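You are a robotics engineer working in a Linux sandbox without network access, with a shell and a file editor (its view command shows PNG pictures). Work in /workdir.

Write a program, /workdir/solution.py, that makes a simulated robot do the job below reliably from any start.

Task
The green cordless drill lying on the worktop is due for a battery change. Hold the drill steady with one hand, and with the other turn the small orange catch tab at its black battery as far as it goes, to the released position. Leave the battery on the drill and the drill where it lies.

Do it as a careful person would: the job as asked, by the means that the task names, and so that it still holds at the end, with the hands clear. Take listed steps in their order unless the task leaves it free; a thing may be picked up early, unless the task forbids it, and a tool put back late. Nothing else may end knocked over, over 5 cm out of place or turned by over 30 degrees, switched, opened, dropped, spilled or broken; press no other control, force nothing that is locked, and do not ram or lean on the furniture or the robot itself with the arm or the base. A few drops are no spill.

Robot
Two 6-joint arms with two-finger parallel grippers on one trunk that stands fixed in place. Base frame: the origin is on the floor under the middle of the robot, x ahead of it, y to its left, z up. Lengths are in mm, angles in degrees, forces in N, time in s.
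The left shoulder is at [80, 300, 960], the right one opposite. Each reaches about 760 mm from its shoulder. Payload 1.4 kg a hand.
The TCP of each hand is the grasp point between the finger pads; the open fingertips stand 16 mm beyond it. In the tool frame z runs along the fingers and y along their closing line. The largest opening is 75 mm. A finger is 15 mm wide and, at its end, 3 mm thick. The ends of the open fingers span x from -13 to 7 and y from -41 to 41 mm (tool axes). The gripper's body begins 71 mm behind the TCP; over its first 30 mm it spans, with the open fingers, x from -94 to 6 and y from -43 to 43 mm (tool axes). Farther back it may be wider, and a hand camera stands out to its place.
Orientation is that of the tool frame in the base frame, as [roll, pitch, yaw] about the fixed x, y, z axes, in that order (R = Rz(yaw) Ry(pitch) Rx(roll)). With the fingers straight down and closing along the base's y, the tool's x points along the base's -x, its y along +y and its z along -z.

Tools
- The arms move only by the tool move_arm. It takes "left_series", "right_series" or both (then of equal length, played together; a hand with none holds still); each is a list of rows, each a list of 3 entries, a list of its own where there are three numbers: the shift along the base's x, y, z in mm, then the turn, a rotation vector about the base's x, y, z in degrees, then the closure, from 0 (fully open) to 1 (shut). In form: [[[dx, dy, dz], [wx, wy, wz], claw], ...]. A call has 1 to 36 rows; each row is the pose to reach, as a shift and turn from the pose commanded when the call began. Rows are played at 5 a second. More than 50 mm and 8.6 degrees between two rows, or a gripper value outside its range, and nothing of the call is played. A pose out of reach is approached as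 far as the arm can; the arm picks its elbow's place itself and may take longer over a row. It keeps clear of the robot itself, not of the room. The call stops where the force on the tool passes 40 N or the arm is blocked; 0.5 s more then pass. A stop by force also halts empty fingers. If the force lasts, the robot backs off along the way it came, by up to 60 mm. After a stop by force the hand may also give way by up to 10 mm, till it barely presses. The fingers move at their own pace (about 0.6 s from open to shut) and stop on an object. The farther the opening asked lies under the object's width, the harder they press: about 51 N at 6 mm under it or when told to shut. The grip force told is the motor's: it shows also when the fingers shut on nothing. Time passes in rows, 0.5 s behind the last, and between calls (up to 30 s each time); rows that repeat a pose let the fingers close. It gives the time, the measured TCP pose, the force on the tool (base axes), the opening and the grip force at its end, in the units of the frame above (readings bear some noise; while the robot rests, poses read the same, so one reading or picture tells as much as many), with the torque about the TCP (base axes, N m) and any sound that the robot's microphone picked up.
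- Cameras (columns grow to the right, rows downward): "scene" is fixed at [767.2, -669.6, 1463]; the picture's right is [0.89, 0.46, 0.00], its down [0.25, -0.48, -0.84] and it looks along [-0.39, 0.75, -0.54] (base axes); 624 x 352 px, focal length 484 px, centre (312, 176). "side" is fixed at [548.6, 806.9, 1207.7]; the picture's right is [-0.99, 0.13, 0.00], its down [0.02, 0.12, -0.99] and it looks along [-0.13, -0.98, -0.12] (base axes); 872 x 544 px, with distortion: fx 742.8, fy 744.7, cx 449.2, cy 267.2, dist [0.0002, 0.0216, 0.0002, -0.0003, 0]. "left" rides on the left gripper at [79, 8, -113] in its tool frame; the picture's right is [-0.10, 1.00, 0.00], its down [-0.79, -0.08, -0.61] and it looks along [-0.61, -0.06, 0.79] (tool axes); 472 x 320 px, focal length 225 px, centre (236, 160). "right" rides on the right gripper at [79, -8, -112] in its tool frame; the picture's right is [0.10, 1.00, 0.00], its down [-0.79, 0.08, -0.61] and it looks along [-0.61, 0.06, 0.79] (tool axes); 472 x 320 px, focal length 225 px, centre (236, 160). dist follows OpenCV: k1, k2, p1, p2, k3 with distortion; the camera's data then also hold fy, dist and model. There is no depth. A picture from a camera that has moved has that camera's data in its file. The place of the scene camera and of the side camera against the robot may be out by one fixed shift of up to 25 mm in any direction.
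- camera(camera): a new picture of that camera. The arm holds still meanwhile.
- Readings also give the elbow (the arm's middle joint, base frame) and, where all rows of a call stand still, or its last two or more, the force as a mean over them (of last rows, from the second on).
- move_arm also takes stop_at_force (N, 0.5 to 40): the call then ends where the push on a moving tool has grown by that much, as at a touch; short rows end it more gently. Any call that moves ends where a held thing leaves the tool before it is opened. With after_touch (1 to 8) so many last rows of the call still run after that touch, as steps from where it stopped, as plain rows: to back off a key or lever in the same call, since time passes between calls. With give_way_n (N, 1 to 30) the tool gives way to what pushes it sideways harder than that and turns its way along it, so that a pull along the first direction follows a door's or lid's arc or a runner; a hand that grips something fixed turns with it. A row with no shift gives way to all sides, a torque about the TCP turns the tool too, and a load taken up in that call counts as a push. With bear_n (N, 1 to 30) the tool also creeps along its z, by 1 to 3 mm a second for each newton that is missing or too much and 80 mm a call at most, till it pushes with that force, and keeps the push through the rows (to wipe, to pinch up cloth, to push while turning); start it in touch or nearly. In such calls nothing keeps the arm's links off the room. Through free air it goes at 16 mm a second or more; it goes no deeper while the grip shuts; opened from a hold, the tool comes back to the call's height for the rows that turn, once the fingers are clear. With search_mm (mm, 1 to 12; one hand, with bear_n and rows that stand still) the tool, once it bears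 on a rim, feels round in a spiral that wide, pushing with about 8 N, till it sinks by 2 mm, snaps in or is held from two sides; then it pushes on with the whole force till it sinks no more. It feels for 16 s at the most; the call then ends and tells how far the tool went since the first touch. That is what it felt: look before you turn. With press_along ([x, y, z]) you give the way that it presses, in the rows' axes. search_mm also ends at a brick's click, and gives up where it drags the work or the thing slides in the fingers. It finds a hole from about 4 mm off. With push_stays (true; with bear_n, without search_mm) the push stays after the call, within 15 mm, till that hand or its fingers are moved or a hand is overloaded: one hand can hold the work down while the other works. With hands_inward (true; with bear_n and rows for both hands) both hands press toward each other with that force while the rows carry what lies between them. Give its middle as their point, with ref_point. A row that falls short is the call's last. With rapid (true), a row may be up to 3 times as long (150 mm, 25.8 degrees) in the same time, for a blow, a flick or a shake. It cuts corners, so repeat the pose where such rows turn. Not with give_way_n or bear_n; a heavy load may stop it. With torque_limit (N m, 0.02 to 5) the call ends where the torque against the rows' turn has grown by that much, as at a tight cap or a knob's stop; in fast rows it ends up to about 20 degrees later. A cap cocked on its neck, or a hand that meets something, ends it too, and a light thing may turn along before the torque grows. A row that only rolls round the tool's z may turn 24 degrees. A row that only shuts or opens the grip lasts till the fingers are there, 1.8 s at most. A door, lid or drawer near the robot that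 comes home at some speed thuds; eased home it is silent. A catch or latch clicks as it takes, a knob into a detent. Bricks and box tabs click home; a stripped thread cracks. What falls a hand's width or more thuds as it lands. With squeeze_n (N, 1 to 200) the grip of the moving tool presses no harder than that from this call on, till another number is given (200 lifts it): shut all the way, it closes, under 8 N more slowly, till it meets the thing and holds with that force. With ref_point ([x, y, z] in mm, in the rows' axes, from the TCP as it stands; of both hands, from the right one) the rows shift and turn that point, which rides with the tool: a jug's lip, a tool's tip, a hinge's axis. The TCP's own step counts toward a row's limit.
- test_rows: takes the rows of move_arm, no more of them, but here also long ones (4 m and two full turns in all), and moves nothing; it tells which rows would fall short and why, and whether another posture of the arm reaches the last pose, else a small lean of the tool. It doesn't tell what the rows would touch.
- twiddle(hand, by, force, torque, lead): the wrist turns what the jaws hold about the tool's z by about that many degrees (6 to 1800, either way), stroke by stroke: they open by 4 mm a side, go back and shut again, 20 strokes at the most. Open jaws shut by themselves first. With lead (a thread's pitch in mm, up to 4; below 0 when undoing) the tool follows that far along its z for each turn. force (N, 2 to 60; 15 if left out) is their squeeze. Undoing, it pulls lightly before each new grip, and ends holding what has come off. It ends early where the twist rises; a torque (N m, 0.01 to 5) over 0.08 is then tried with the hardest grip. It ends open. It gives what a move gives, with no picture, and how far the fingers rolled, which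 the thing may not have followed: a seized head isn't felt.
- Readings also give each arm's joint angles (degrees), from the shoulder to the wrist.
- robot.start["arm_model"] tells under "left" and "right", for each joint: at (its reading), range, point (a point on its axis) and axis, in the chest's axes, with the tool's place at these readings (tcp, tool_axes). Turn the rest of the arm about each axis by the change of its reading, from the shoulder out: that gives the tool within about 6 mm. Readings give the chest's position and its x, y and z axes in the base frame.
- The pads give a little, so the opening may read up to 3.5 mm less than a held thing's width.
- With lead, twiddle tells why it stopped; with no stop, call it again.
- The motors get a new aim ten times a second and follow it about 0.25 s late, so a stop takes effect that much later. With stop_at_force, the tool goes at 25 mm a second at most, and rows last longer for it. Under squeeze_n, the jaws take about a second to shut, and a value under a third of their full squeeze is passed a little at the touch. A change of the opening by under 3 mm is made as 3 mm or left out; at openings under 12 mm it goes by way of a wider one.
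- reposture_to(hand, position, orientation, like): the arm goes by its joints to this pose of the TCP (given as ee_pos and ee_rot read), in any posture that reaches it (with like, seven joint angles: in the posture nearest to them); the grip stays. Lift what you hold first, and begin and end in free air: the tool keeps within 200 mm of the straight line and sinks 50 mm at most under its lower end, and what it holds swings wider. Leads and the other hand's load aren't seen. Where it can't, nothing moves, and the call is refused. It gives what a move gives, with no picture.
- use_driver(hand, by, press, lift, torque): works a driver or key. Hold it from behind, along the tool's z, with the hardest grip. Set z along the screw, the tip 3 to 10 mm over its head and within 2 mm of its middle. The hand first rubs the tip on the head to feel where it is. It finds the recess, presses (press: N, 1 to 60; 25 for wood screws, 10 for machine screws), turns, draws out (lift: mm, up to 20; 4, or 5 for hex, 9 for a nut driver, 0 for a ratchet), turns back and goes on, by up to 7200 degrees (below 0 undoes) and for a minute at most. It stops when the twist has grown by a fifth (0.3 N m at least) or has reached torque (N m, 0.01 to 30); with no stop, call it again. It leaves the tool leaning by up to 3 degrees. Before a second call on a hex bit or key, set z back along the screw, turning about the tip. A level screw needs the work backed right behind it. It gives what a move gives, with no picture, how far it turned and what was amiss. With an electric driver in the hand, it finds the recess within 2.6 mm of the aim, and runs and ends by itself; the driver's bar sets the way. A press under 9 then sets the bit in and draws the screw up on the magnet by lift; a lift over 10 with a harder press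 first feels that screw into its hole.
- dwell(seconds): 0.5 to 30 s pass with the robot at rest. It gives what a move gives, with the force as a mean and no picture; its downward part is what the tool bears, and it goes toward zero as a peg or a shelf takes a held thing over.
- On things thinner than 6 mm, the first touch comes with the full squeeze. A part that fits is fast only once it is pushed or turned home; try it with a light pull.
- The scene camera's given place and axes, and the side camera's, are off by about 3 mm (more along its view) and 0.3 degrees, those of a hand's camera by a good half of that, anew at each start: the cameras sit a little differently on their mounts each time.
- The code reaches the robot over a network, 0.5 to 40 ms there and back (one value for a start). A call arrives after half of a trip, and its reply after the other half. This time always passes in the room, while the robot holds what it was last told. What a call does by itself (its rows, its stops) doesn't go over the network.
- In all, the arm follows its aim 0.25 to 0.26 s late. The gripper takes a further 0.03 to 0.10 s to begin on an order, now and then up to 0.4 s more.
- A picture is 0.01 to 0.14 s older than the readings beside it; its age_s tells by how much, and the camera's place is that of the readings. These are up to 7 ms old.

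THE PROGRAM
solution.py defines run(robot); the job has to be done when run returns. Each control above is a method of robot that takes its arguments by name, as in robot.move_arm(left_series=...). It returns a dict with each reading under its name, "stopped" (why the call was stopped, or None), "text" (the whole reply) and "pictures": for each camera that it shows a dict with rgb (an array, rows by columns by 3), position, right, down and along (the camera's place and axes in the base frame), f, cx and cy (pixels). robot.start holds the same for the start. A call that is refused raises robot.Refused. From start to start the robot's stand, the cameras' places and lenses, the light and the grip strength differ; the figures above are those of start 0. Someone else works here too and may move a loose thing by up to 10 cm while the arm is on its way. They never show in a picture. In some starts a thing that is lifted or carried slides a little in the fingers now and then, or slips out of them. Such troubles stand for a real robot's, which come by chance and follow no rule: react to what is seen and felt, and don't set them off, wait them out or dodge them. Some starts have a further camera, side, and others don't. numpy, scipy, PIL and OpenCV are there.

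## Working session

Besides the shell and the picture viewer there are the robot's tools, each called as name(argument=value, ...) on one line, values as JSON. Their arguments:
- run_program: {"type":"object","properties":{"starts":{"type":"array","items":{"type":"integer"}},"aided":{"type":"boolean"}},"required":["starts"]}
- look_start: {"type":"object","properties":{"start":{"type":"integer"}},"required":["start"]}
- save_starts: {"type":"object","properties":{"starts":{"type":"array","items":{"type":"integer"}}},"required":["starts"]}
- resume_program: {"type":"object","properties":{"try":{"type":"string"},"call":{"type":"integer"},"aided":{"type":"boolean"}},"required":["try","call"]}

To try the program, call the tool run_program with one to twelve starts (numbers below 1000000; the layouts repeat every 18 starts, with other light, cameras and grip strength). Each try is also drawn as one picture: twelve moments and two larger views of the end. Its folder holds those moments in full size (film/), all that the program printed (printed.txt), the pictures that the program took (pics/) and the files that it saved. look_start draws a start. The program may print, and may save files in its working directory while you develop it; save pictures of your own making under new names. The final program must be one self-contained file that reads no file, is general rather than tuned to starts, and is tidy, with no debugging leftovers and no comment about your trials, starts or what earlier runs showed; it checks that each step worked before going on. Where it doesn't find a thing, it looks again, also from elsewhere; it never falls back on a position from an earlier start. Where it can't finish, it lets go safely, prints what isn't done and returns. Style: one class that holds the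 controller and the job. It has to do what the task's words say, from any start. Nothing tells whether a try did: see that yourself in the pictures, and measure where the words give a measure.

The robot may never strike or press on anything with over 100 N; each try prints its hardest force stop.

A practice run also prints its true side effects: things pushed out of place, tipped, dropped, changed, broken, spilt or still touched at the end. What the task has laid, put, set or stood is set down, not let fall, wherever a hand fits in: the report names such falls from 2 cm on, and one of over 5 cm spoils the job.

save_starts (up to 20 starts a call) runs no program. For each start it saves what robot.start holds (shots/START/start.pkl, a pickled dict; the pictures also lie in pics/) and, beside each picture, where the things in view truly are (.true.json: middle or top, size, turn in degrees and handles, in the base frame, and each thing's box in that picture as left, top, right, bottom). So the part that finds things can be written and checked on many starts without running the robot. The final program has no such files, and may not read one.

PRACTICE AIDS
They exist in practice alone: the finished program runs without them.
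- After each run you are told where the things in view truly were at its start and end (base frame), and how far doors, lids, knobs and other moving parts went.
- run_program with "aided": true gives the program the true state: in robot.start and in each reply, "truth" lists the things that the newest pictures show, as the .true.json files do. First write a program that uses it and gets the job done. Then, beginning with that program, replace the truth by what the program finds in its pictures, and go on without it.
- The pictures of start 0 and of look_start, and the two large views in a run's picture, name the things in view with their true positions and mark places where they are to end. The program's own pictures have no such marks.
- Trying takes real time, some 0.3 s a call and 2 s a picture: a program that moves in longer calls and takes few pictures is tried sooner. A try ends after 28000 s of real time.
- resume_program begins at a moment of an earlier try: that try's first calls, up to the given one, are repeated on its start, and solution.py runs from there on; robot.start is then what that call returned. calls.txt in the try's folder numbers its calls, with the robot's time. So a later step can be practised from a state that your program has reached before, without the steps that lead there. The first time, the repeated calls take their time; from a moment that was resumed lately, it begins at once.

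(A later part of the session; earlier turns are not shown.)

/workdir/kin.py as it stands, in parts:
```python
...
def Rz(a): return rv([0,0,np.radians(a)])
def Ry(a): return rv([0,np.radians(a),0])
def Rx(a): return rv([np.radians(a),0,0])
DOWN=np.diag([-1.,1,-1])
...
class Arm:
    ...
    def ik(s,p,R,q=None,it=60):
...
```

```bash
cd /workdir && cat vis.py P.json solution.py
```

```text
import numpy as np, cv2, itertools
from scipy.spatial import ConvexHull
from scipy.spatial.transform import Rotation as Rot
from scipy.ndimage import map_coordinates
from kin import rv,Rz,Rx,Ry
WOOD,GREEN,BLACK,ORANGE,HAND=range(5)
SHADE=np.array([[0,0,0],[-1.1,-.2,-.9],[-.2,-.35,-1.4],[.5,.65,0],[-.2,-.35,-1.1]])
def slab(outline,half,r=0.,w=0.):
    pts=np.array([(u,v,w+s*half) for u,v in outline for s in(-1,1)],float)
    if not r: return pts
    ball=np.array([(np.cos(a)*np.cos(b),np.sin(a)*np.cos(b),np.sin(b)) for a in np.radians(np.arange(0,360,30)) for b in np.radians([-60,-30,0,30,60])]+[(0,0,1),(0,0,-1)])
    return (pts[:,None]+r*ball).reshape(-1,3)
def rect(u0,u1,v0,v1): return [(u0,v0),(u1,v0),(u1,v1),(u0,v1)]
def turned(profile,v,n=24):
    a=np.arange(n)*2*np.pi/n
    return np.array([(u,v+r*np.cos(t),r*np.sin(t)) for u,r in profile for t in a])
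P0=dict(bu0=-82,bu1=-9,bv0=14,bv1=45.5,br=5,su0=-75,su1=-16,sv0=29.5,sv1=38.5,sw=28.3,
 fu0=-83,fu1=-7,fv1=5,fv2=3.5,fu2=-38,fv0=-12.5,fu3=-82,fw=23,
 hb0=-68,hf0=-49,hb1=-58,hf1=-37,hw=11,kb0=-77,kb1=-67,kf0=-75,kf1=-66,kw=10.5,
 av=-132,c0=-103,cr0=20,c1=-96,cr1=25.5,g0=-88,gr0=27,gr1=28,gr2=27.5,gr3=26,g4=27,gr4=23,r1=50,rr=23,rr1=22,q1=84,qr=18,qr1=16,
 tu0=-28,tu1=-19,tv0=-96,tv1=-77,tw=5,
 lu=1.5,lw0=12,lw1=9,xu0=-12,xu1=14,xv0=51.5,xv1=55,xw=9,yv0=50.5,pw=16,pu=3.5)
def raw_parts(p):
    g=type('G',(),p)
    return [
     (BLACK,slab(rect(g.bu0,g.bu1,g.bv0,g.bv1),28-g.br,g.br),0),
     (GREEN,slab(rect(g.su0,g.su1,g.sv0,g.sv1),.5,0,g.sw-.5),0),
     (GREEN,slab([(g.fu0,g.fv1),(g.fu1,g.fv1),(g.fu1,g.fv2),(g.fu2,g.fv0),(g.fu3,g.fv0)],g.fw,2.5),0),
     (GREEN,slab([(g.hb0,-15),(g.hf0,-15),(g.hf1,-110),(g.hb1,-110)],g.hw,6),0),
     (BLACK,slab([(g.kb0,-17),(g.kf0,-17),(g.kf1,-103),(g.kb1,-103)],g.kw,6),0),
     (BLACK,turned([(g.c0,g.cr0),(g.c1,g.cr1),(g.g0,g.gr0)],g.av),0),
     (GREEN,turned([(g.g0,g.gr0),(-60,g.gr1),(-15,g.gr2),(10,g.gr3),(g.g4,g.gr4)],g.av),0),
     (BLACK,turned([(g.g4,g.rr),(g.r1,g.rr1)],g.av),0),
     (BLACK,turned([(g.r1,g.qr),(g.q1,g.qr1)],g.av),0),
     (ORANGE,slab(rect(g.tu0,g.tu1,g.tv0,g.tv1),g.tw,3),0),
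     (BLACK,slab(rect(-8,g.pu,-3.5,3.5),1.5,0,g.pw-1.5),0),
     (ORANGE,np.vstack([slab([(-g.lu,0),(g.lu,0)],g.lw0),slab([(-g.lu,52),(g.lu,52)],g.lw1)]),1),
     (ORANGE,slab([(g.xu0,g.xv0),(g.xu0,g.xv1),(g.xu1,g.xv1),(g.xu1,g.yv0)],g.xw),1)]
def solid(kind,pts,moves=0):
    h=ConvexHull(pts); eq=np.unique(np.round(h.equations,5),axis=0)
    return dict(kind=kind,pts=pts[h.vertices],eq=eq,moves=moves,idx=h.vertices)
def placed(parts,R,t):
    out=[]
    for s in parts:
        n=s['eq'][:,:3]@R.T
        out.append({**s,'pts':s['pts']@R.T+t,'eq':np.c_[n,s['eq'][:,3]-n@t]})
    return out
def opened(parts,phi):
    return [placed([s],Rz(-phi),np.zeros(3))[0] if s['moves'] else s for s in parts]
def hand_parts(width,side):
    out=[]
    prof=[(15,-4,3),(-10,-27,6.5),(-35,-52,17),(-50,-75,24),(-55,-92,24),(-71,-92,24)]
    for s in(-1,1):
        for a,b in ((0,2),(1,4),(3,6)):
            out.append(solid(HAND,np.array([(x,s*(width/2+y),z) for z,x0,t in prof[a:b] for x in(x0,6.5) for y in(0,t)],float)))
    out.append(solid(HAND,np.array(list(itertools.product((-94,7),(-45,45),(-90,-60))),float)))
    a=np.arange(8)*np.pi/4
    out.append(solid(HAND,np.array([(-44+32*np.cos(t),32*np.sin(t),z) for t in a for z in(-90,-200)])))
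    return out
def cast(parts,o,D):
    "first part hit by each ray and its distance"
    best=np.full(len(D),np.inf);who=np.full(len(D),-1)
    for i,s in enumerate(parts):
        c=s['pts'].mean(0)-o; r=np.linalg.norm(s['pts']-o-c,axis=1).max()
        m=np.nonzero(c@c-(D@c)**2/(D*D).sum(1)<r*r)[0]
        if not len(m): continue
        den=D[m]@s['eq'][:,:3].T; num=-(s['eq'][:,:3]@o+s['eq'][:,3])
        t=num/np.where(np.abs(den)<1e-9,1e-9,den)
        t0=np.where(den<=-1e-9,t,0).max(1); t1=np.where(den>-1e-9,t,np.inf).min(1)
        hit=(t0<t1)&(t0<best[m]); best[m[hit]]=t0[hit]; who[m[hit]]=i
    return who,best
def view(pic):
    rgb=np.asarray(pic['rgb']); f=pic['f']
    if 'dist' in pic:
        K=np.array([[f,0,pic['cx']],[0,pic.get('fy',f),pic['cy']],[0,0,1]]);N=K.copy();N[1,1]=f
        rgb=cv2.undistort(rgb,K,np.array(pic['dist'],float),None,N)
    rgb=cv2.GaussianBlur(rgb.astype('f4'),(0,0),.6)
    L=np.log(rgb+.1*np.median(rgb)+2)
    feat=np.stack([L[...,0]-L[...,1],L[...,1]-L[...,2],L.mean(-1)],-1)
    R=Rot.from_matrix(np.array([pic['right'],pic['down'],pic['along']]).T).as_matrix()
    return dict(rgb=rgb,feat=feat,o=np.array(pic['position'],float),R=R,f=f,c=np.array([pic['cx']-.5,pic['cy']-.5]))
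def project(V,X):
    c=(X-V['o'])@V['R']; return V['c']+V['f']*c[...,:2]/np.maximum(c[...,2:],1),c[...,2]
def rays(V,uv): return np.c_[(uv-V['c'])/V['f'],np.ones(len(uv))]@V['R'].T
def sample(im,uv): return cv2.remap(im,uv[...,0].astype('f4'),uv[...,1].astype('f4'),cv2.INTER_LINEAR,borderMode=cv2.BORDER_REPLICATE)
def contour(V,parts,others=(),gap=3.):
    X=[];N=[];I=[];S=[]
    for i,s in enumerate(parts):
        uv,z=project(V,s['pts'])
        if z.min()<15: continue
        a=cv2.convexHull(uv.astype('f4'),returnPoints=False)[:,0]; b=np.roll(a,-1)
        e=uv[b]-uv[a]; L=np.linalg.norm(e,axis=1)+1e-9; cum=np.r_[0,np.cumsum(L)]
        d=np.arange(.5,cum[-1],gap/2 if s['moves'] else gap); k=np.searchsorted(cum,d)-1; w=((d-cum[k])/L[k])[:,None]
        X.append(s['pts'][a[k]]*(1-w)+s['pts'][b[k]]*w); N.append(np.c_[e[k,1],-e[k,0]]/L[k,None]); I.append(np.full(len(k),i)); S.append(np.c_[s['idx'][a[k]],s['idx'][b[k]],w])
    X,N,I,S=map(np.concatenate,(X,N,I,S)); uv,z=project(V,X); h,w=V['rgb'].shape[:2]
    ok=(uv>4).all(1)&(uv<[w-5,h-5]).all(1); X,N,I,S,uv,z=[a[ok] for a in(X,N,I,S,uv,z)]
    world=list(parts)+list(others); kinds=np.array([s['kind'] for s in world]+[WOOD])
    wi,_=cast(world,V['o'],rays(V,uv-.3*N)); wo,to=cast(world,V['o'],rays(V,uv+.5*N))
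    ki,ko=kinds[I],kinds[wo]
    w2,_=cast(world,V['o'],rays(V,uv+2*N)); w3,_=cast(world,V['o'],rays(V,uv-1.5*N))
    ok=(wi==I)&(ki!=ko)&(to>z-3)&(kinds[w2]==ko)&(kinds[w3]==ki)&((ko!=HAND)|(ki==ORANGE))
    if others:
        for d in (-4,4):
            _,t=cast(others,V['o'],rays(V,uv+d*N)); ok&=t>z
    return [a[ok] for a in(X,N,I,S,ki,ko)]
def edges(V,X,N,ki,ko,reach):
    uv,_=project(V,X); n=int(2*reach)+5; t=np.arange(-n,n+1)*.5
    T=np.c_[-N[:,1],N[:,0]]; line=uv[:,None]+t[None,:,None]*N[:,None]
    F=sum(sample(V['feat'],line+s*T[:,None]) for s in(-1,0,1))/3
    C=sum(sample(V['rgb'],line+s*T[:,None]) for s in(-1,0,1))/3
    m=len(t)-8; inner=sum(F[:,k:k+m] for k in(0,1,2))/3; outer=sum(F[:,k:k+m] for k in(6,7,8))/3
    step=inner-outer; want=SHADE[ki]-SHADE[ko]; size=np.linalg.norm(want,axis=1); want=want/size[:,None]
    along=np.einsum('ntc,nc->nt',step,want); off=np.linalg.norm(step-along[...,None]*want[:,None],axis=2)
    score=(along-.5*off)/size[:,None]; tt=t[4:-4]
    peak=np.r_['1',np.zeros((len(X),1),bool),(score[:,1:-1]>=score[:,:-2])&(score[:,1:-1]>=score[:,2:]),np.zeros((len(X),1),bool)]
    k=np.argmax(np.where(peak,np.minimum(score,.7)*np.exp(-.5*(tt/reach)**2),-1),1); r=np.arange(len(X))
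    good=np.where(peak[r,k],score[r,k],0)
    win=C[r[:,None],k[:,None]+np.arange(9)]; d=win[:,:2].mean(1)-win[:,-2:].mean(1)
    g=np.maximum(np.einsum('ntc,nc->nt',win[:,:-1]-win[:,1:],d),0)**2+1e-9
    return tt[k]+(g*(np.arange(8)-3.5)*.5).sum(1)/g.sum(1),np.clip((good-.1)/.25,0,1)
def jac(V,X,N):
    c=(X-V['o'])@V['R']; z=c[:,2:]
    return (V['f']/z*np.c_[N,-(N*c[:,:2]).sum(1)/z[:,0]])@V['R'].T
def refine(V,model,R,t,phi,sig,others=(),reaches=(10,8,6,4,3,2.5,2),prior=None):
    "sig: prior sigmas of shift(3), turn(3, deg), catch angle"
    R0,t0,phi0=prior or (R,t,phi); W=np.diag(1/np.array(sig,float)**2)
    for reach in reaches:
        parts=placed(opened(model,phi),R,t); X,N,I,S,ki,ko=contour(V,parts,others)
        if len(X)<20: return R,t,phi,0,None
        d,w=edges(V,X,N,ki,ko,reach); G=jac(V,X,N); mv=np.array([s['moves'] for s in parts])[I]
        A=np.cross(X-t,G)*np.pi/180; J=np.c_[G,A,-(A@R[:,2])*mv]
        e=np.r_[t-t0,np.degrees(Rot.from_matrix(R@R0.T).as_rotvec()),phi-phi0]; x=np.zeros(7)
        for it in range(6):
            r=d-J@x; ww=w/(1+(r/(max(.6,reach*.6*.7**it)))**2)**2/1.5**2
            H=J.T@(J*ww[:,None]); x=np.linalg.solve(H+W,J.T@(ww*d)-W@e)
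        t=t+x[:3];R=rv(np.radians(x[3:6]))@R;phi+=x[6]
    r=d-J@x; inl=(w>.3)&(np.abs(r)<1.2)
    return R,t,phi,inl.mean(),dict(X=X,N=N,I=I,S=S,d=d,w=w,inl=inl,cov=np.linalg.inv(H+W),mv=mv,ki=ki,ko=ko)
def draw(V,info,k=2,box=None):
    im=(255*(V['rgb'][...,::-1]/255)**.7).clip(0,255).astype(np.uint8); im=cv2.resize(im,None,fx=k,fy=k,interpolation=cv2.INTER_CUBIC)
    if info:
        uv,_=project(V,info['X'])
        for p,g in zip((uv+.5)*k,info['inl']): cv2.circle(im,(int(p[0]),int(p[1])),1,(0,255,0) if g else (0,0,255),-1)
    return im
MID=np.array([-30.,-55,0])
def hidden_mask(V,others,k=4):
    h,w=V['rgb'].shape[:2]
    if not others: return np.zeros((h,w),bool)
    uv=np.stack(np.meshgrid(np.arange(0,w,k),np.arange(0,h,k)),-1); who,_=cast(others,V['o'],rays(V,uv.reshape(-1,2)+(k-1)/2))
    return cv2.resize(cv2.dilate((who>=0).reshape(uv.shape[:2]).astype('u1'),np.ones((3,3))),None,fx=k,fy=k,interpolation=cv2.INTER_NEAREST)[:h,:w]>0
def swatch(V,parts,floor,n=44):
    "points on the drill and on the top round it, with their shades"
    o=V['o']; P=np.vstack([s['pts'] for s in parts]); z=P.mean(0)-o; z/=np.linalg.norm(z)
    x=np.cross(z,[0,0,1.]); x/=np.linalg.norm(x); B=np.array([x,np.cross(z,x),z]); c=(P-o)@B.T; c=c[:,:2]/np.maximum(c[:,2:],30)
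    lo,hi=c.min(0),c.max(0); step=np.sqrt((hi-lo).prod())/n
    g=np.stack(np.meshgrid(*[np.arange(a-4*step,b+4*step,step) for a,b in zip(lo,hi)]),-1); D=np.c_[g.reshape(-1,2),np.ones(g[...,0].size)]@B
    who,t=cast(parts,o,D); near=cv2.dilate((who>=0).reshape(g.shape[:2]).astype('u1'),np.ones((7,7))).ravel()>0
    t=np.where(who>=0,t,np.minimum((floor-o[2])/np.minimum(D[:,2],-1e-3),2000)); kinds=np.array([s['kind'] for s in parts]+[WOOD])[who]
    k=np.random.default_rng(0).permutation(np.nonzero(near)[0])
    return o+D[k]*t[k,None],SHADE[kinds[k]]
WEIGHT=np.array([1.6,.6,.7],'f4')
def match(V,F,X,T,shifts):
    c=(((X-V['o'])@V['R']).astype('f4')[None]+(shifts@V['R']).astype('f4')[:,None]); h,w=F.shape[:2]
    uv=V['c'].astype('f4')+1.5+V['f']*c[...,:2]/np.maximum(c[...,2:],1)
    S=F[np.clip(uv[...,1],0,h-1).astype(int),np.clip(uv[...,0],0,w-1).astype(int)]; m=S[...,3]; S=S[...,:3]; T=(T*WEIGHT).astype('f4')
    n=m.sum(1)+1e-6; sS=S.sum(1); sT=m@T
    cov=np.einsum('pnc,nc->p',S,T)-(sS*sT).sum(1)/n; vS=np.einsum('pnc,pnc->p',S,S)-(sS*sS).sum(1)/n; vT=m@(T*T).sum(1)-(sT*sT).sum(1)/n
    return cov/np.sqrt((vS+.05*n)*(vT+.02*n)),n/len(X)
def search(V,model,R,t,span,step,yaws,lifts=(0,),others=(),keep=4):
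    ok=~hidden_mask(V,others); F=np.pad(np.dstack([V['feat']*WEIGHT,np.ones(ok.shape)])*ok[...,None],((1,1),(1,1),(0,0))).astype('f4')
    mid=t+R@MID; ax=[np.arange(-(s//step),s//step+1)*step for s in span]
    shifts=np.array(list(itertools.product(*ax,lifts)),float); found=[]
    for yaw in yaws:
        Q=Rz(yaw)@R; p=mid-Q@MID; X,T=swatch(V,placed(model,Q,p),p[2]-28); S=shifts
        for n,top in((48,400),(200,40),(len(X),1)):
            if len(S)<=top: continue
            ncc,seen=np.concatenate([match(V,F,X[:n],T[:n],S[a:a+4000]) for a in range(0,len(S),4000)],1); score=ncc*np.minimum(1,seen/.5)**.5
            k=np.argsort(-score)[:top]; S=S[k]; best=score[k[0]]
        found.append((best,Q,p+S[0]))
    return sorted(found,key=lambda f:-f[0])[:keep]
{"bu0": -81.2, "bu1": -10.2, "bv0": 14.6, "bv1": 44.2, "br": 6.2, "su0": -75.0, "su1": -16.5, "sv0": 29.7, "sv1": 38.7, "sw": 28.4, "fu0": -83.8, "fu1": -10.1, "fv1": 6.2, "fv2": 2.6, "fu2": -37.7, "fv0": -11.4, "fu3": -81.5, "fw": 24.5, "hb0": -67.9, "hf0": -45.7, "hb1": -57.9, "hf1": -34.0, "hw": 11.8, "kb0": -77.3, "kb1": -67.1, "kf0": -75.0, "kf1": -65.4, "kw": 12.5, "av": -132.0, "c0": -107.4, "cr0": 19.0, "c1": -98.2, "cr1": 27.6, "g0": -91.4, "gr0": 29.2, "gr1": 28.0, "gr2": 28.9, "gr3": 27.2, "g4": 24.5, "gr4": 22.9, "r1": 48.5, "rr": 24.6, "rr1": 23.6, "q1": 85.6, "qr": 17.1, "qr1": 17.1, "tu0": -24.2, "tu1": -16.9, "tv0": -95.6, "tv1": -77.3, "tw": 5.1, "lu": 1.7, "lw0": 11.6, "lw1": 9.7, "xu0": -12.2, "xu1": 13.4, "xv0": 53.3, "xv1": 55.6, "xw": 9.2, "yv0": 51.1, "pw": 13.7, "pu": 3.2}import sys,os,json
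sys.path.insert(0,'/workdir')
from dev import *
from vis import *
model=[solid(*a) for a in raw_parts(json.load(open('/workdir/P.json')))]
def hold(al,be,ga=6.6): return Rz(ga)@Ry(-al)@Rx(be)@DOWN@Rz(-90)
def run(robot):
    d=Dev(robot); cnt=[0]
    V=view(robot.start['pictures']['scene'])
    sc,R,t=search(V,model,np.eye(3),np.array([580,55,940.]),(260,400),14,range(0,360,15),(-80,0,80))[0]
    sc,R,t=search(V,model,R,t,(60,60),5,(-8,-4,0,4,8),(-60,-40,-20,0,20,40,60))[0]
    R,t,phi,q,info=refine(V,model,R,t,0,[80,80,80,.4,.4,10,.01],reaches=(6,6,4,4,3,2.5,2,2))
    est={'left':(R,t),'right':(R,t),'scene':(R,t)}; ang=[0.]
    def hands(): return [s for h in('left','right') for s in placed(hand_parts(d.last[h+'_grip_width'],h),*d.pose(h)[::-1])]
    def look(h,wide=False,sp=.01):
        V=view(d.cam(h)); R,t=est[h]; oth=hands()
        if wide:
            sc,R,t=search(V,model,R,t,(40,40),4,(-8,-4,0,4,8),(-20,-10,0,10,20),oth)[0]; print('search',sc)
        R,t,phi,q,info=refine(V,model,R,t,ang[0],([15]*3+[3]*3 if wide else [4]*3+[1]*3)+[sp],oth)
        est[h]=R,t; ang[0]=phi
        tr=[x for x in d.last.get('truth',[]) if x['name']=='cordless drill battery catch']
        print('LOOK',cnt[0],h,t,np.degrees(Rot.from_matrix(R@Rz(-20)).as_rotvec()),'phi %.1f q %.2f n %d'%(phi,q,len(info['X'])),np.sqrt(np.diag(info['cov'])),[(x['pivot'],x['now']) for x in tr])
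        cv2.imwrite('look%02d.png'%cnt[0],draw(V,info)); cnt[0]+=1
    def W(h,p,Q): R,t=est[h]; return t+R@p,R@Q
    def settle(h,p,Q,tol=1.5,n=4,**kw):
        for k in range(n):
            P,R=W(h,p,Q); a,A=d.pose(h); e=P-a
            if np.linalg.norm(e)<tol: break
            d.play({h:d.line(h,d.cmd[h][0]+e,R,step=12,turn=4)},**kw)
        P,R=W(h,p,Q); print(' at',h,est[h][0].T@(d.pose(h)[0]-est[h][1]),'want',p)
    d.play({h:d.line(h,[290,d.cmd[h][0][1],1100],ori(0,25,0)) for h in d.arm})
    QH=hold(20,5); pH=np.array([-58,-42,0])+QH[:,2]*-7
    P,R=W('right',pH-110*QH[:,2],hold(27,5)); q,e=d.arm['right'].ik(P,R,[20,30,70,60,90,90]); print(q,e)
    QP=ori(-65,65,-90); pP=np.array([9,53.3,0])-8*QP[:,2]
    P,R=W('left',pP-90*QP[:,2]+[0,0,50],QP); ql,e=d.arm['left'].ik(P,R,[30,30,90,0,90,90]); print(ql,e)
    d.play({'right':d.jline('right',q),'left':d.jline('left',ql)})
    look('right',True); look('left',True)
    settle('right',pH-50*QH[:,2],QH,3,2); look('right')
    settle('right',pH,QH,2,3); look('right')
    d.play({'right':[(*d.cmd['right'],1)]*6},squeeze_n=30); look('right')
    d.claw['left']=1-36/75
    settle('left',pP-55*QP[:,2]+[0,0,10],QP,3,2); look('left')
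    settle('left',pP-22*QP[:,2],QP,1.5,3); look('left')
    settle('left',pP,QP,1.5,3); look('left')
    d.play({'left':[(*d.cmd['left'],1)]*6},squeeze_n=15); look('left')
    off=d.cmd['left'][0]-W('left',pP,QP)[0]
    for a0,a1 in((0,15),(15,30),(30,45),(45,60),(60,66)):
        path=[]
        for a in np.linspace(a0,a1,4)[1:]:
            Q=Rz(-a*.2)@QP; P,R=W('left',Rz(-a)@[9,53.3,0]-8*Q[:,2],Q); path.append((P+off,R))
        d.play({'left':path}); ang[0]+=.8*(a1-a0); look('left',sp=15); print(d.last['text'].split('chest axes')[-1][60:300])
    d.play({'left':[(*d.cmd['left'],1-36/75)]*3}); look('left',sp=10)
    d.play({'left':d.line('left',d.cmd['left'][0]-50*d.cmd['left'][1][:,2],d.cmd['left'][1],step=12)}); look('left',sp=10)
    d.play({'right':[(*d.cmd['right'],0)]*4})
    d.play({h:d.line(h,d.cmd[h][0]-80*d.cmd[h][1][:,2]+[0,0,20],d.cmd[h][1],step=15) for h in d.arm}); look('left',sp=10);look('right',sp=10)
    d.save()
```

View /workdir/start0/pics/000_scene.png

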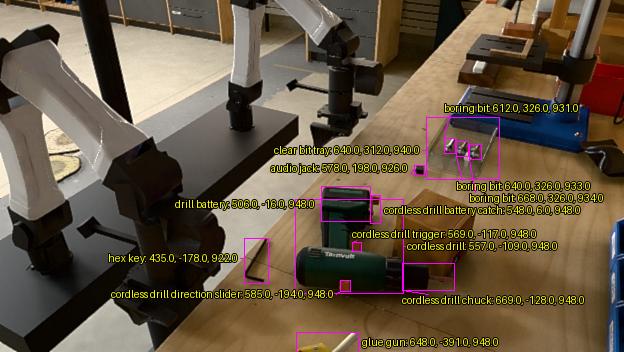

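```bash
cd /workdir && cat reach.py truth.py && python3 -c "
import json
print(json.dumps(json.load(open('shots/0/pics/000_scene.true.json')),indent=0)[:3000])" 2>/dev/null; ls shots/0 shots/0/pics; python3 - <<'E'
import pickle
s=pickle.load(open('/workdir/shots/0/start.pkl','rb'))
print(s.keys()); print(s['arm_model']['right']['range']); print(s['text'][:1500])
E
```

```text
import pickle
from kin import *
np.set_printoptions(precision=0,suppress=True,linewidth=200)
s=pickle.load(open('shots/0/start.pkl','rb'))
L=Arm(s,'left');Rr=Arm(s,'right')
def hold(al,be,ga=6.6,sg=1): return Rz(ga)@Ry(-al)@Rx(be)@DOWN@Rz(-90*sg)
def marg(A,q): return min((q-A.rng[:,0]).min(),(A.rng[:,1]-q).min())
for piv,yaw in (((559,-28),20),((509,22),20),((559,-128),20),((639,-78),20),((559,-78),50),((559,-78),-10)):
    t=np.r_[piv,948];D=Rz(yaw);print('pivot',piv,yaw)
    for sg in(1,-1):
      for be in(-10,0,10,20,30):
        o=''
        for al in range(0,55,5):
            q,e=Rr.ik(t+D@[-58,-42,5],D@hold(al,be,sg=sg),[20,30,70,60,90,-90*sg]); o+=' %3d/%-3d'%(q[2],marg(Rr,q)) if e<1 else '    .   '
        print(' R sg',sg,'be %3d'%be,o)
    for name,P in(('start',[7,48,0]),('end',[47,18,0])):
      for az in(-45,-60,-75,-90):
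        o=''
        for tilt in range(45,85,5):
            q,e=L.ik(t+D@P,D@ori(az,tilt,90),[30,30,90,30,90,-90]); o+=' %3d/%-3d'%(q[2],marg(L,q)) if e<1 else '    .   '
        print(' L',name,az,o,q)
print(ori(-65,65,90))
import json,glob,pickle,numpy as np
def things(i):
    out=[]
    for f in glob.glob(f'shots/{i}/pics/*.true.json'):
        for t in json.load(open(f))['things']:
            if not any(o['name']==t['name'] and o['centre']==t['centre'] for o in out): out.append(t)
    return out
def get(ts,n):
    for t in ts:
        if t['name']==n: return t
if __name__=='__main__':
  for i in range(18):
    ts=things(i); s=pickle.load(open(f'shots/{i}/start.pkl','rb'))
    d=get(ts,'cordless drill');c=get(ts,'cordless drill battery catch');b=get(ts,'drill battery');k=get(ts,'cordless drill chuck')
    print(i,'drill',d['centre'],d['size'],d['yaw'],d['handles'],d['foot_top_z'],'\n  catch',c and (c['centre'],c['pivot'],c['axis'],c['handles'],c['now'],c['shut_open']),'\n  bat',b['centre'],b['size'],b['yaw'],'chuck',k and k['axis'], s['left_ee_pos'],s['chest position'],s['pictures']['scene']['position'],s['pictures']['scene']['f'], s['pictures'].get('side',{}).get('position'))
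{
"time_s": 0.0,
"things": [
{
"name": "cordless drill",
"centre": [
557.0,
-109.0,
948.0
],
"size": [
56.0,
158.0,
168.0
],
"yaw": 177.0,
"tilt": 90,
"foot_top_z": [
920.0,
976.0
],
"handles": [
[
527.0,
-95.0,
948.0
]
],
"box": [
295,
199,
403,
293
]
},
{
"name": "cordless drill battery catch",
"centre": [
548.0,
6.0,
948.0
],
"handles": [
[
550.0,
25.0,
948.0
]
],
"moves": "turns",
"axis": [
0.0,
0.0,
-1.0
],
"pivot": [
559.0,
-28.0,
948.0
],
"now": 0.0,
"shut_open": [
0.0,
60.0
],
"box": [
370,
195,
380,
223
]
},
{
"name": "hex key",
"centre": [
435.0,
-178.0,
922.0
],
"size": [
95.0,
36.0,
5.0
],
"yaw": -80.0,
"tilt": 0,
"foot_top_z": [
920.0,
925.0
],
"handles": [
[
418.0,
-171.0,
922.0
]
],
"box": [
244,
238,
268,
283
]
},
{
"name": "spanner",
"centre": [
445.0,
-512.0,
924.0
],
"size": [
174.0,
30.0,
9.0
],
"yaw": -96.0,
"tilt": 1,
"foot_top_z": [
918.0,
929.0
],
"handles": [
[
444.0,
-513.0,
924.0
]
]
},
{
"name": "audio jack",
"centre": [
578.0,
198.0,
926.0
],
"size": [
20.0,
20.0,
12.0
],
"yaw": -70.0,
"tilt": 0,
"foot_top_z": [
920.0,
932.0
],
"box": [
414,
165,
424,
175
]
},
{
"name": "cordless drill direction slider",
"centre": [
585.0,
-194.0,
948.0
],
"handles": [
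[
585.0,
-195.0,
948.0
]
],
"moves": "slides",
"axis": [
-0.94,
-0.34,
0.0
],
"now": 0.0,
"shut_open": [
0.0,
14.0
],
"box": [
340,
280,
350,
291
]
},
{
"name": "boring bit",
"centre": [
612.0,
326.0,
931.0
],
"size": [
63.0,
15.0,
15.0
],
"yaw": -90.0,
"tilt": 0,
"foot_top_z": [
924.0,
939.0
],
"box": [
444,
138,
455,
153
]
},
{
"name": "glue gun power switch",
"centre": [
608.0,
-359.0,
982.0
],
"handles": [
[
596.0,
-356.0,
986.0
]
],
"moves": "turns",
"axis": [
-0.26,
-0.97,
0.0
],
"pivot": [
608.0,
-359.0,
981.0
],
"now": -7.0,
"shut_open": [
-7.0,
7.0
]
},
{
"name": "cordless drill trigger",
"centre": [
569.0,
-117.0,
948.0
],
"handles": [
[
576.0,
-114.0,
948.0
]
],
"moves": "slides",
"axis": [
-0.94,
-0.34,
0.0
],
"now": -0.0,
"shut_open": [
0.0,
8.0
],
"box": [
352,
242,
361,
251
]
},
{
"name": "clear bit tray",
"centre": [
640.0,
312.0,
940.0
],
"size": [
190.0,
110.0,
40.0
],
"yaw": -90.0,
"tilt": 0,
"foot_top_z": [
920.0,
960.0
],
"box": [
426,
117,
499,
179
]
},
{
"name": "boring bit",
"centre": [
640.0,
326.0,
933.0
],
"size": [
63.0,
18.0,
18.0
],
"yaw": -90.0,
"tilt": 0,
"foot_top_z": [
924.0,
942.0
],
"box": [
456,
141,
468,
156
]
},
{
"name": "glue gun",
"centre": [
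648.0,
-391.0,
948.0
],
"size": [
56.0,
230.0,
155.0
],
"yaw": 34.0,
"tilt": 90,
"foot_top_z": [
920.0,
976.0
],
"handles": [
[
684.0,
-383.0,
948.0
]
],
"box": [
296,
332,
358,
352
]
},
{
"name": "drill battery",
"centre": [
506.0,
-16.0,
948.0
],
"size": [
56.0,
85.0,
42.0
],
"yaw": -156.0,
"tilt": 90,
"foot_top_z": [
920.0,
976.0
],
"box": [
321,
186,
370,
221
]
},
{
"name": "boring bit",
"centre": [
668.0,
326.0,
934.0
],
"size": [
63.0,
21.0,
21.0
],
"yaw": -90.0,
"tilt": 0,
"foot_top_z": [
924.0,
945.0
],
"box": [
469,
144,
481,
159
]
},
{
"name": "safety goggles",
"centre": [
560.0,

shots/0:
pics
start.pkl

shots/0/pics:
000_left.json
000_left.png
000_left.true.json
000_right.json
000_right.png
000_right.true.json
000_scene.json
000_scene.png
000_scene.true.json
000_side.json
000_side.png
000_side.true.json
dict_keys(['stopped', 'text', 't', 'left_ee_pos', 'left_ee_rot', 'left_wrist_force', 'left_ft_torque', 'left_grip_width', 'left_grip_force', 'left_joint angles', 'left_elbow', 'right_ee_pos', 'right_ee_rot', 'right_wrist_force', 'right_ft_torque', 'right_grip_width', 'right_grip_force', 'right_joint angles', 'right_elbow', 'chest position', 'chest axes', 'pictures', 'arm_model'])
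[[-148.0, 173.0], [-88.0, 118.0], [0.0, 0.0], [2.0, 175.0], [-88.0, 88.0], [2.0, 178.0], [-118.0, 118.0]]
t: 0.0
left_ee_pos: [307.2, 298.7, 884.9]
left_ee_rot: [-179.6, 0.4, 179.7]
left_wrist_force: [-0.6, 0.1, 0.1]
left_ft_torque: [0.0, 0.0, 0.0]
left_grip_width: 75.1
left_grip_force: 0.1
left_joint angles: [0.1, 7.9, 0.0, 118.2, 53.5, 89.6, -0.2]
left_elbow: [116.1, 300.1, 1221.0]
right_ee_pos: [306.6, -302.5, 884.5]
right_ee_rot: [-179.6, 0.3, -180.0]
right_wrist_force: [-0.9, -0.8, 1.1]
right_ft_torque: [-0.04, -0.02, 0.01]
right_grip_width: 75.1
right_grip_force: 0.0
right_joint angles: [-0.3, 7.9, 0.0, 118.3, 53.5, 90.4, -0.2]
right_elbow: [116.1, -299.9, 1221.0]
chest position: [0.1, -0.2, 960.0]
chest axes: [[1.0, 0.0, 0.0], [0.0, 1.0, 0.0], [0.0, 0.0, 1.0]]
```

```bash
cd /workdir && sed -i 's/\[20,30,70,60,90,90\]); print(q,e)/[20,30,70,60,90,-90]); print(q,e); assert e<1/; s/\[30,30,90,0,90,90\]); print(ql,e)/[30,30,90,0,90,90]); print(ql,e); assert e<1/' solution.py && grep -n "assert" solution.py && python3 - <<'E'
import pickle,sys
from kin import *
s=pickle.load(open('shots/0/start.pkl','rb'))
def hold(al,be,ga=6.6): return Rz(ga)@Ry(-al)@Rx(be)@DOWN@Rz(-90)
A=Arm(s,'right');R=Rz(20);t=np.array([559,-28,948.])
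QH=hold(20,5); pH=np.array([-58,-42,0])+QH[:,2]*-7
print(QH)
for d,Q in((110,hold(27,5)),(50,QH),(0,QH)):
    print(A.ik(t+R@(pH-d*QH[:,2]),R@Q,[20,30,70,60,90,-90]))
E
```

```text
33:    P,R=W('right',pH-110*QH[:,2],hold(27,5)); q,e=d.arm['right'].ik(P,R,[20,30,70,60,90,-90]); print(q,e); assert e<1
35:    P,R=W('left',pP-90*QP[:,2]+[0,0,50],QP); ql,e=d.arm['left'].ik(P,R,[30,30,90,0,90,90]); print(ql,e); assert e<1
[[ 0.14411125 -0.93346506  0.3284432 ]
 [-0.98616652 -0.10800559  0.12573937]
 [-0.08189961 -0.34202014 -0.93611681]]
(array([ 27.201988  ,  20.40030236,  67.93327335,  64.62575507,
        85.27172866, -89.46290112]), np.float64(0.0029189130909966646))
(array([ 27.84565065,  30.59164263,  63.36577097,  65.94988625,
        85.42469208, -88.82658955]), np.float64(0.0008738046275268202))
(array([ 28.35823889,  34.04640282,  68.66110606,  57.16207672,
        85.60098856, -88.34379188]), np.float64(0.0007480819294388982))
```

run_program(starts=[0], aided=true)

```text
start 0: the program ran to its end; ended at 38 s after 40 calls; force stops 0; side effects: none; picture: runs/005_start0/film.png
truly, at the start (base frame, mm): cordless drill middle [557.0, -109.0, 948.0], turned 177.0 degrees; cordless drill battery catch middle [548.0, 6.0, 948.0], turned to 0.0 degrees (shut 0.0, open 60.0); hex key middle [435.0, -178.0, 922.0], turned -80.0 degrees; spanner middle [445.0, -512.0, 924.0], turned -96.0 degrees; audio jack middle [578.0, 198.0, 926.0], turned -70.0 degrees; cordless drill direction slider middle [585.0, -194.0, 948.0], slid to 0.0 (shut 0.0, open 14.0); boring bit middle [612.0, 326.0, 931.0], turned -90.0 degrees; glue gun power switch middle [608.0, -359.0, 982.0], turned to -7.0 degrees (shut -7.0, open 7.0); cordless drill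 trigger middle [569.0, -117.0, 948.0], slid to -0.0 (shut 0.0, open 8.0); clear bit tray middle [640.0, 312.0, 940.0], turned -90.0 degrees; boring bit middle [640.0, 326.0, 933.0], turned -90.0 degrees; glue gun middle [648.0, -391.0, 948.0], turned 34.0 degrees; drill battery middle [506.0, -16.0, 948.0], turned -156.0 degrees; boring bit middle [668.0, 326.0, 934.0], turned -90.0 degrees; safety goggles middle [560.0, -591.0, 957.0], turned -90.0 degrees; cordless drill chuck middle [669.0, -128.0, 948.0], turned to -0.0 degrees (shut 0.0, open 360.0)
truly, at the end (base frame, mm): cordless drill middle [561.0, -114.0, 948.0], turned 179.0 degrees; cordless drill battery catch middle [592.0, -7.0, 948.0], turned to 59.9 degrees (shut 0.0, open 60.0); cordless drill trigger middle [572.0, -122.0, 948.0], slid to -0.0 (shut 0.0, open 8.0); drill battery middle [514.0, -18.0, 948.0], turned -155.0 degrees; audio jack middle [578.0, 198.0, 926.0], turned -70.0 degrees; cordless drill direction slider middle [584.0, -199.0, 948.0], slid to 0.0 (shut 0.0, open 14.0); hex key middle [435.0, -178.0, 922.0], turned -80.0 degrees; oak cube speaker middle [671.0, -42.0, 965.0], turned -102.0 degrees; cordless drill chuck middle [672.0, -138.0, 948.0], turned to 0.2 degrees (shut 0.0, open 360.0); boring bit middle [612.0, 326.0, 931.0], turned -90.0 degrees; clear bit tray middle [640.0, 312.0, 940.0], turned -90.0 degrees; boring bit middle [640.0, 326.0, 933.0], turned -90.0 degrees; boring bit middle [668.0, 326.0, 934.0], turned -90.0 degrees; glue gun power switch middle [608.0, -359.0, 982.0], turned to -7.0 degrees (shut -7.0, open 7.0); glue gun middle [648.0, -391.0, 948.0], turned 34.0 degrees; rubber foot middle [950.0, 108.0, 939.0], turned -93.0 degrees
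truly, parts that move: cordless drill battery catch turns from 0 (shut) to 60 (open) degrees: 0 at the start, 0 to 60 on the way, 59.9 at the end; cordless drill direction slider slides from 0 (shut) to 14 (open) mm: 0 at the start, 0 to 0 on the way, 0 at the end; glue gun power switch turns from -7 (shut) to 7 (open) degrees: -7 at the start, -7 to -7 on the way, -7 at the end; cordless drill trigger slides from 0 (shut) to 8 (open) mm: -0 at the start, -0 to -0 on the way, -0 at the end; cordless drill chuck turns from 0 (shut) to 360 (open) degrees: -0 at the start, -0 to 0.2 on the way, 0.2 at the end; drill press chuck guard turns from 0 (shut) to 85 (open) degrees: 0 at the start, 0 to 0 on the way, 0 at the end
] [([559.0, -25.0, 948.0], 0.3)]
left cmd [560.6  28.2 948.6] err [-6.2 -0.8  2.2] [-0.   0.2 -1.3] F [-6.2, 2.3, 0.4] [0.05, -0.16, -0.03] w 20.1 14.1 None []
LOOK 9 left [563.7 -29.1 949. ] [ 0.4 -1.8 -0. ] phi 0.9 q 0.83 n 236 [0.7 0.4 0.2 0.3 0.2 0.5 0.4] [([563.0, -29.0, 948.0], 1.3)]

left cmd [580.3  24.5 949.1] err [-10.2  -0.2   1.4] [-0.2  0.4 -2.2] F [-8.7, 3.6, 0.9] [0.02, -0.11, -0.15] w 20.4 15.5 None []
LOOK 10 left [568.  -31.8 948.9] [ 0.4 -2.  -0.4] phi 10.8 q 0.63 n 248 [0.6 0.5 0.2 0.3 0.3 0.7 0.7] [([567.0, -32.0, 948.0], 11.5)]

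left cmd [597.7  15.4 949.5] err [-3.2  2.   1.5] [ 0.2 -0.2 -0.6] F [-6.2, 2.4, 0.1] [0.0, -0.14, -0.05] w 21.1 15.4 None []
LOOK 11 left [567.6 -33.  948.9] [ 0.3 -2.1 -1.3] phi 26.1 q 0.63 n 281 [0.4 0.3 0.2 0.3 0.4 0.5 2.1] [([567.0, -32.0, 948.0], 37.6)]

left cmd [608.7   4.3 949.8] err [1.4 3.3 1.4] [ 0.2 -0.3  0.4] F [-7.2, 2.4, -2.0] [-0.1, -0.12, -0.1] w 20.7 13.3 None []
LOOK 12 left [567.7 -34.4 948.5] [ 0.1 -2.2 -1.3] phi 57.5 q 0.45 n 186 [1.8 1.3 0.2 0.4 0.6 0.7 3.4] [([567.0, -32.0, 948.0], 56.6)]

left cmd [612.3  -1.6 949.6] err [0.2 6.6 1.5] [0.2 0.1 1. ] F [-8.8, 4.2, 0.2] [0.0, -0.18, 0.08] w 20.7 13.5 None []
LOOK 13 left [567.7 -35.5 948.4] [-0.2 -2.  -1.2] phi 63.3 q 0.49 n 186 [1.3 1.1 0.2 0.4 0.4 0.6 2.4] [([567.0, -32.0, 948.0], 60.0)]

left cmd [612.3  -1.6 949.6] err [-0.7  3.6  1.8] [0.1 0.  0.6] F [-6.3, 2.6, 0.2] [0.03, 0.04, -0.02] w 35.7 0.1 None []
LOOK 14 left [568.9 -36.4 948.2] [-0.4 -1.7 -1.4] phi 61.8 q 0.47 n 199 [1.8 1.4 0.3 0.3 0.4 0.8 2.6] [([567.0, -32.0, 948.0], 59.8)]
left cmd [588.5  37.4 969.9] err [ 2.4 -2.2 -7.2] [0.2 0.6 0.4] F [3.5, -2.8, -2.5] [-0.01, -0.12, 0.08] w 35.7 0.0 None []
LOOK 15 left [568.6 -31.7 948.8] [ 0.1 -1.9 -3.1] phi 61.6 q 0.56 n 249 [0.4 0.4 0.2 0.3 0.3 0.3 1.6] [([567.0, -32.0, 948.0], 59.8)]
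right cmd [515.8 -82.9 950.1] err [ 3.5 -3.8  7.1] [ 0.3 -1.  -1. ] F [-1.2, -1.1, 1.5] [0.08, 0.08, -0.07] w 75.1 0.0 None []
left cmd [ 550.4   99.8 1022.3] err [ 3.  -1.6 -4.2] [0.2 0.2 0.4] F [3.6, -1.5, -0.7] [-0.02, -0.04, 0.07] w 35.7 0.1 None []
right cmd [ 493.2 -102.  1044.5] err [ 1.5 -0.  -6.7] [-0.7  0.6 -0.4] F [-5.5, -2.7, -4.9] [0.03, -0.09, -0.01] w 75.1 0.0 None []
LOOK 16 left [568.7 -31.8 948. ] [ 0.3 -2.  -3.5] phi 62.3 q 0.53 n 186 [1.1 1.3 0.9 0.5 0.5 0.2 2. ] [([567.0, -32.0, 948.0], 59.9)]
LOOK 17 right [567.1 -28.2 951.6] [ 2.  -0.1 -3.2] phi 64.1 q 0.61 n 316 [0.4 0.7 0.7 0.5 0.5 0.3 1.1] [([567.0, -32.0, 948.0], 59.9)]
```

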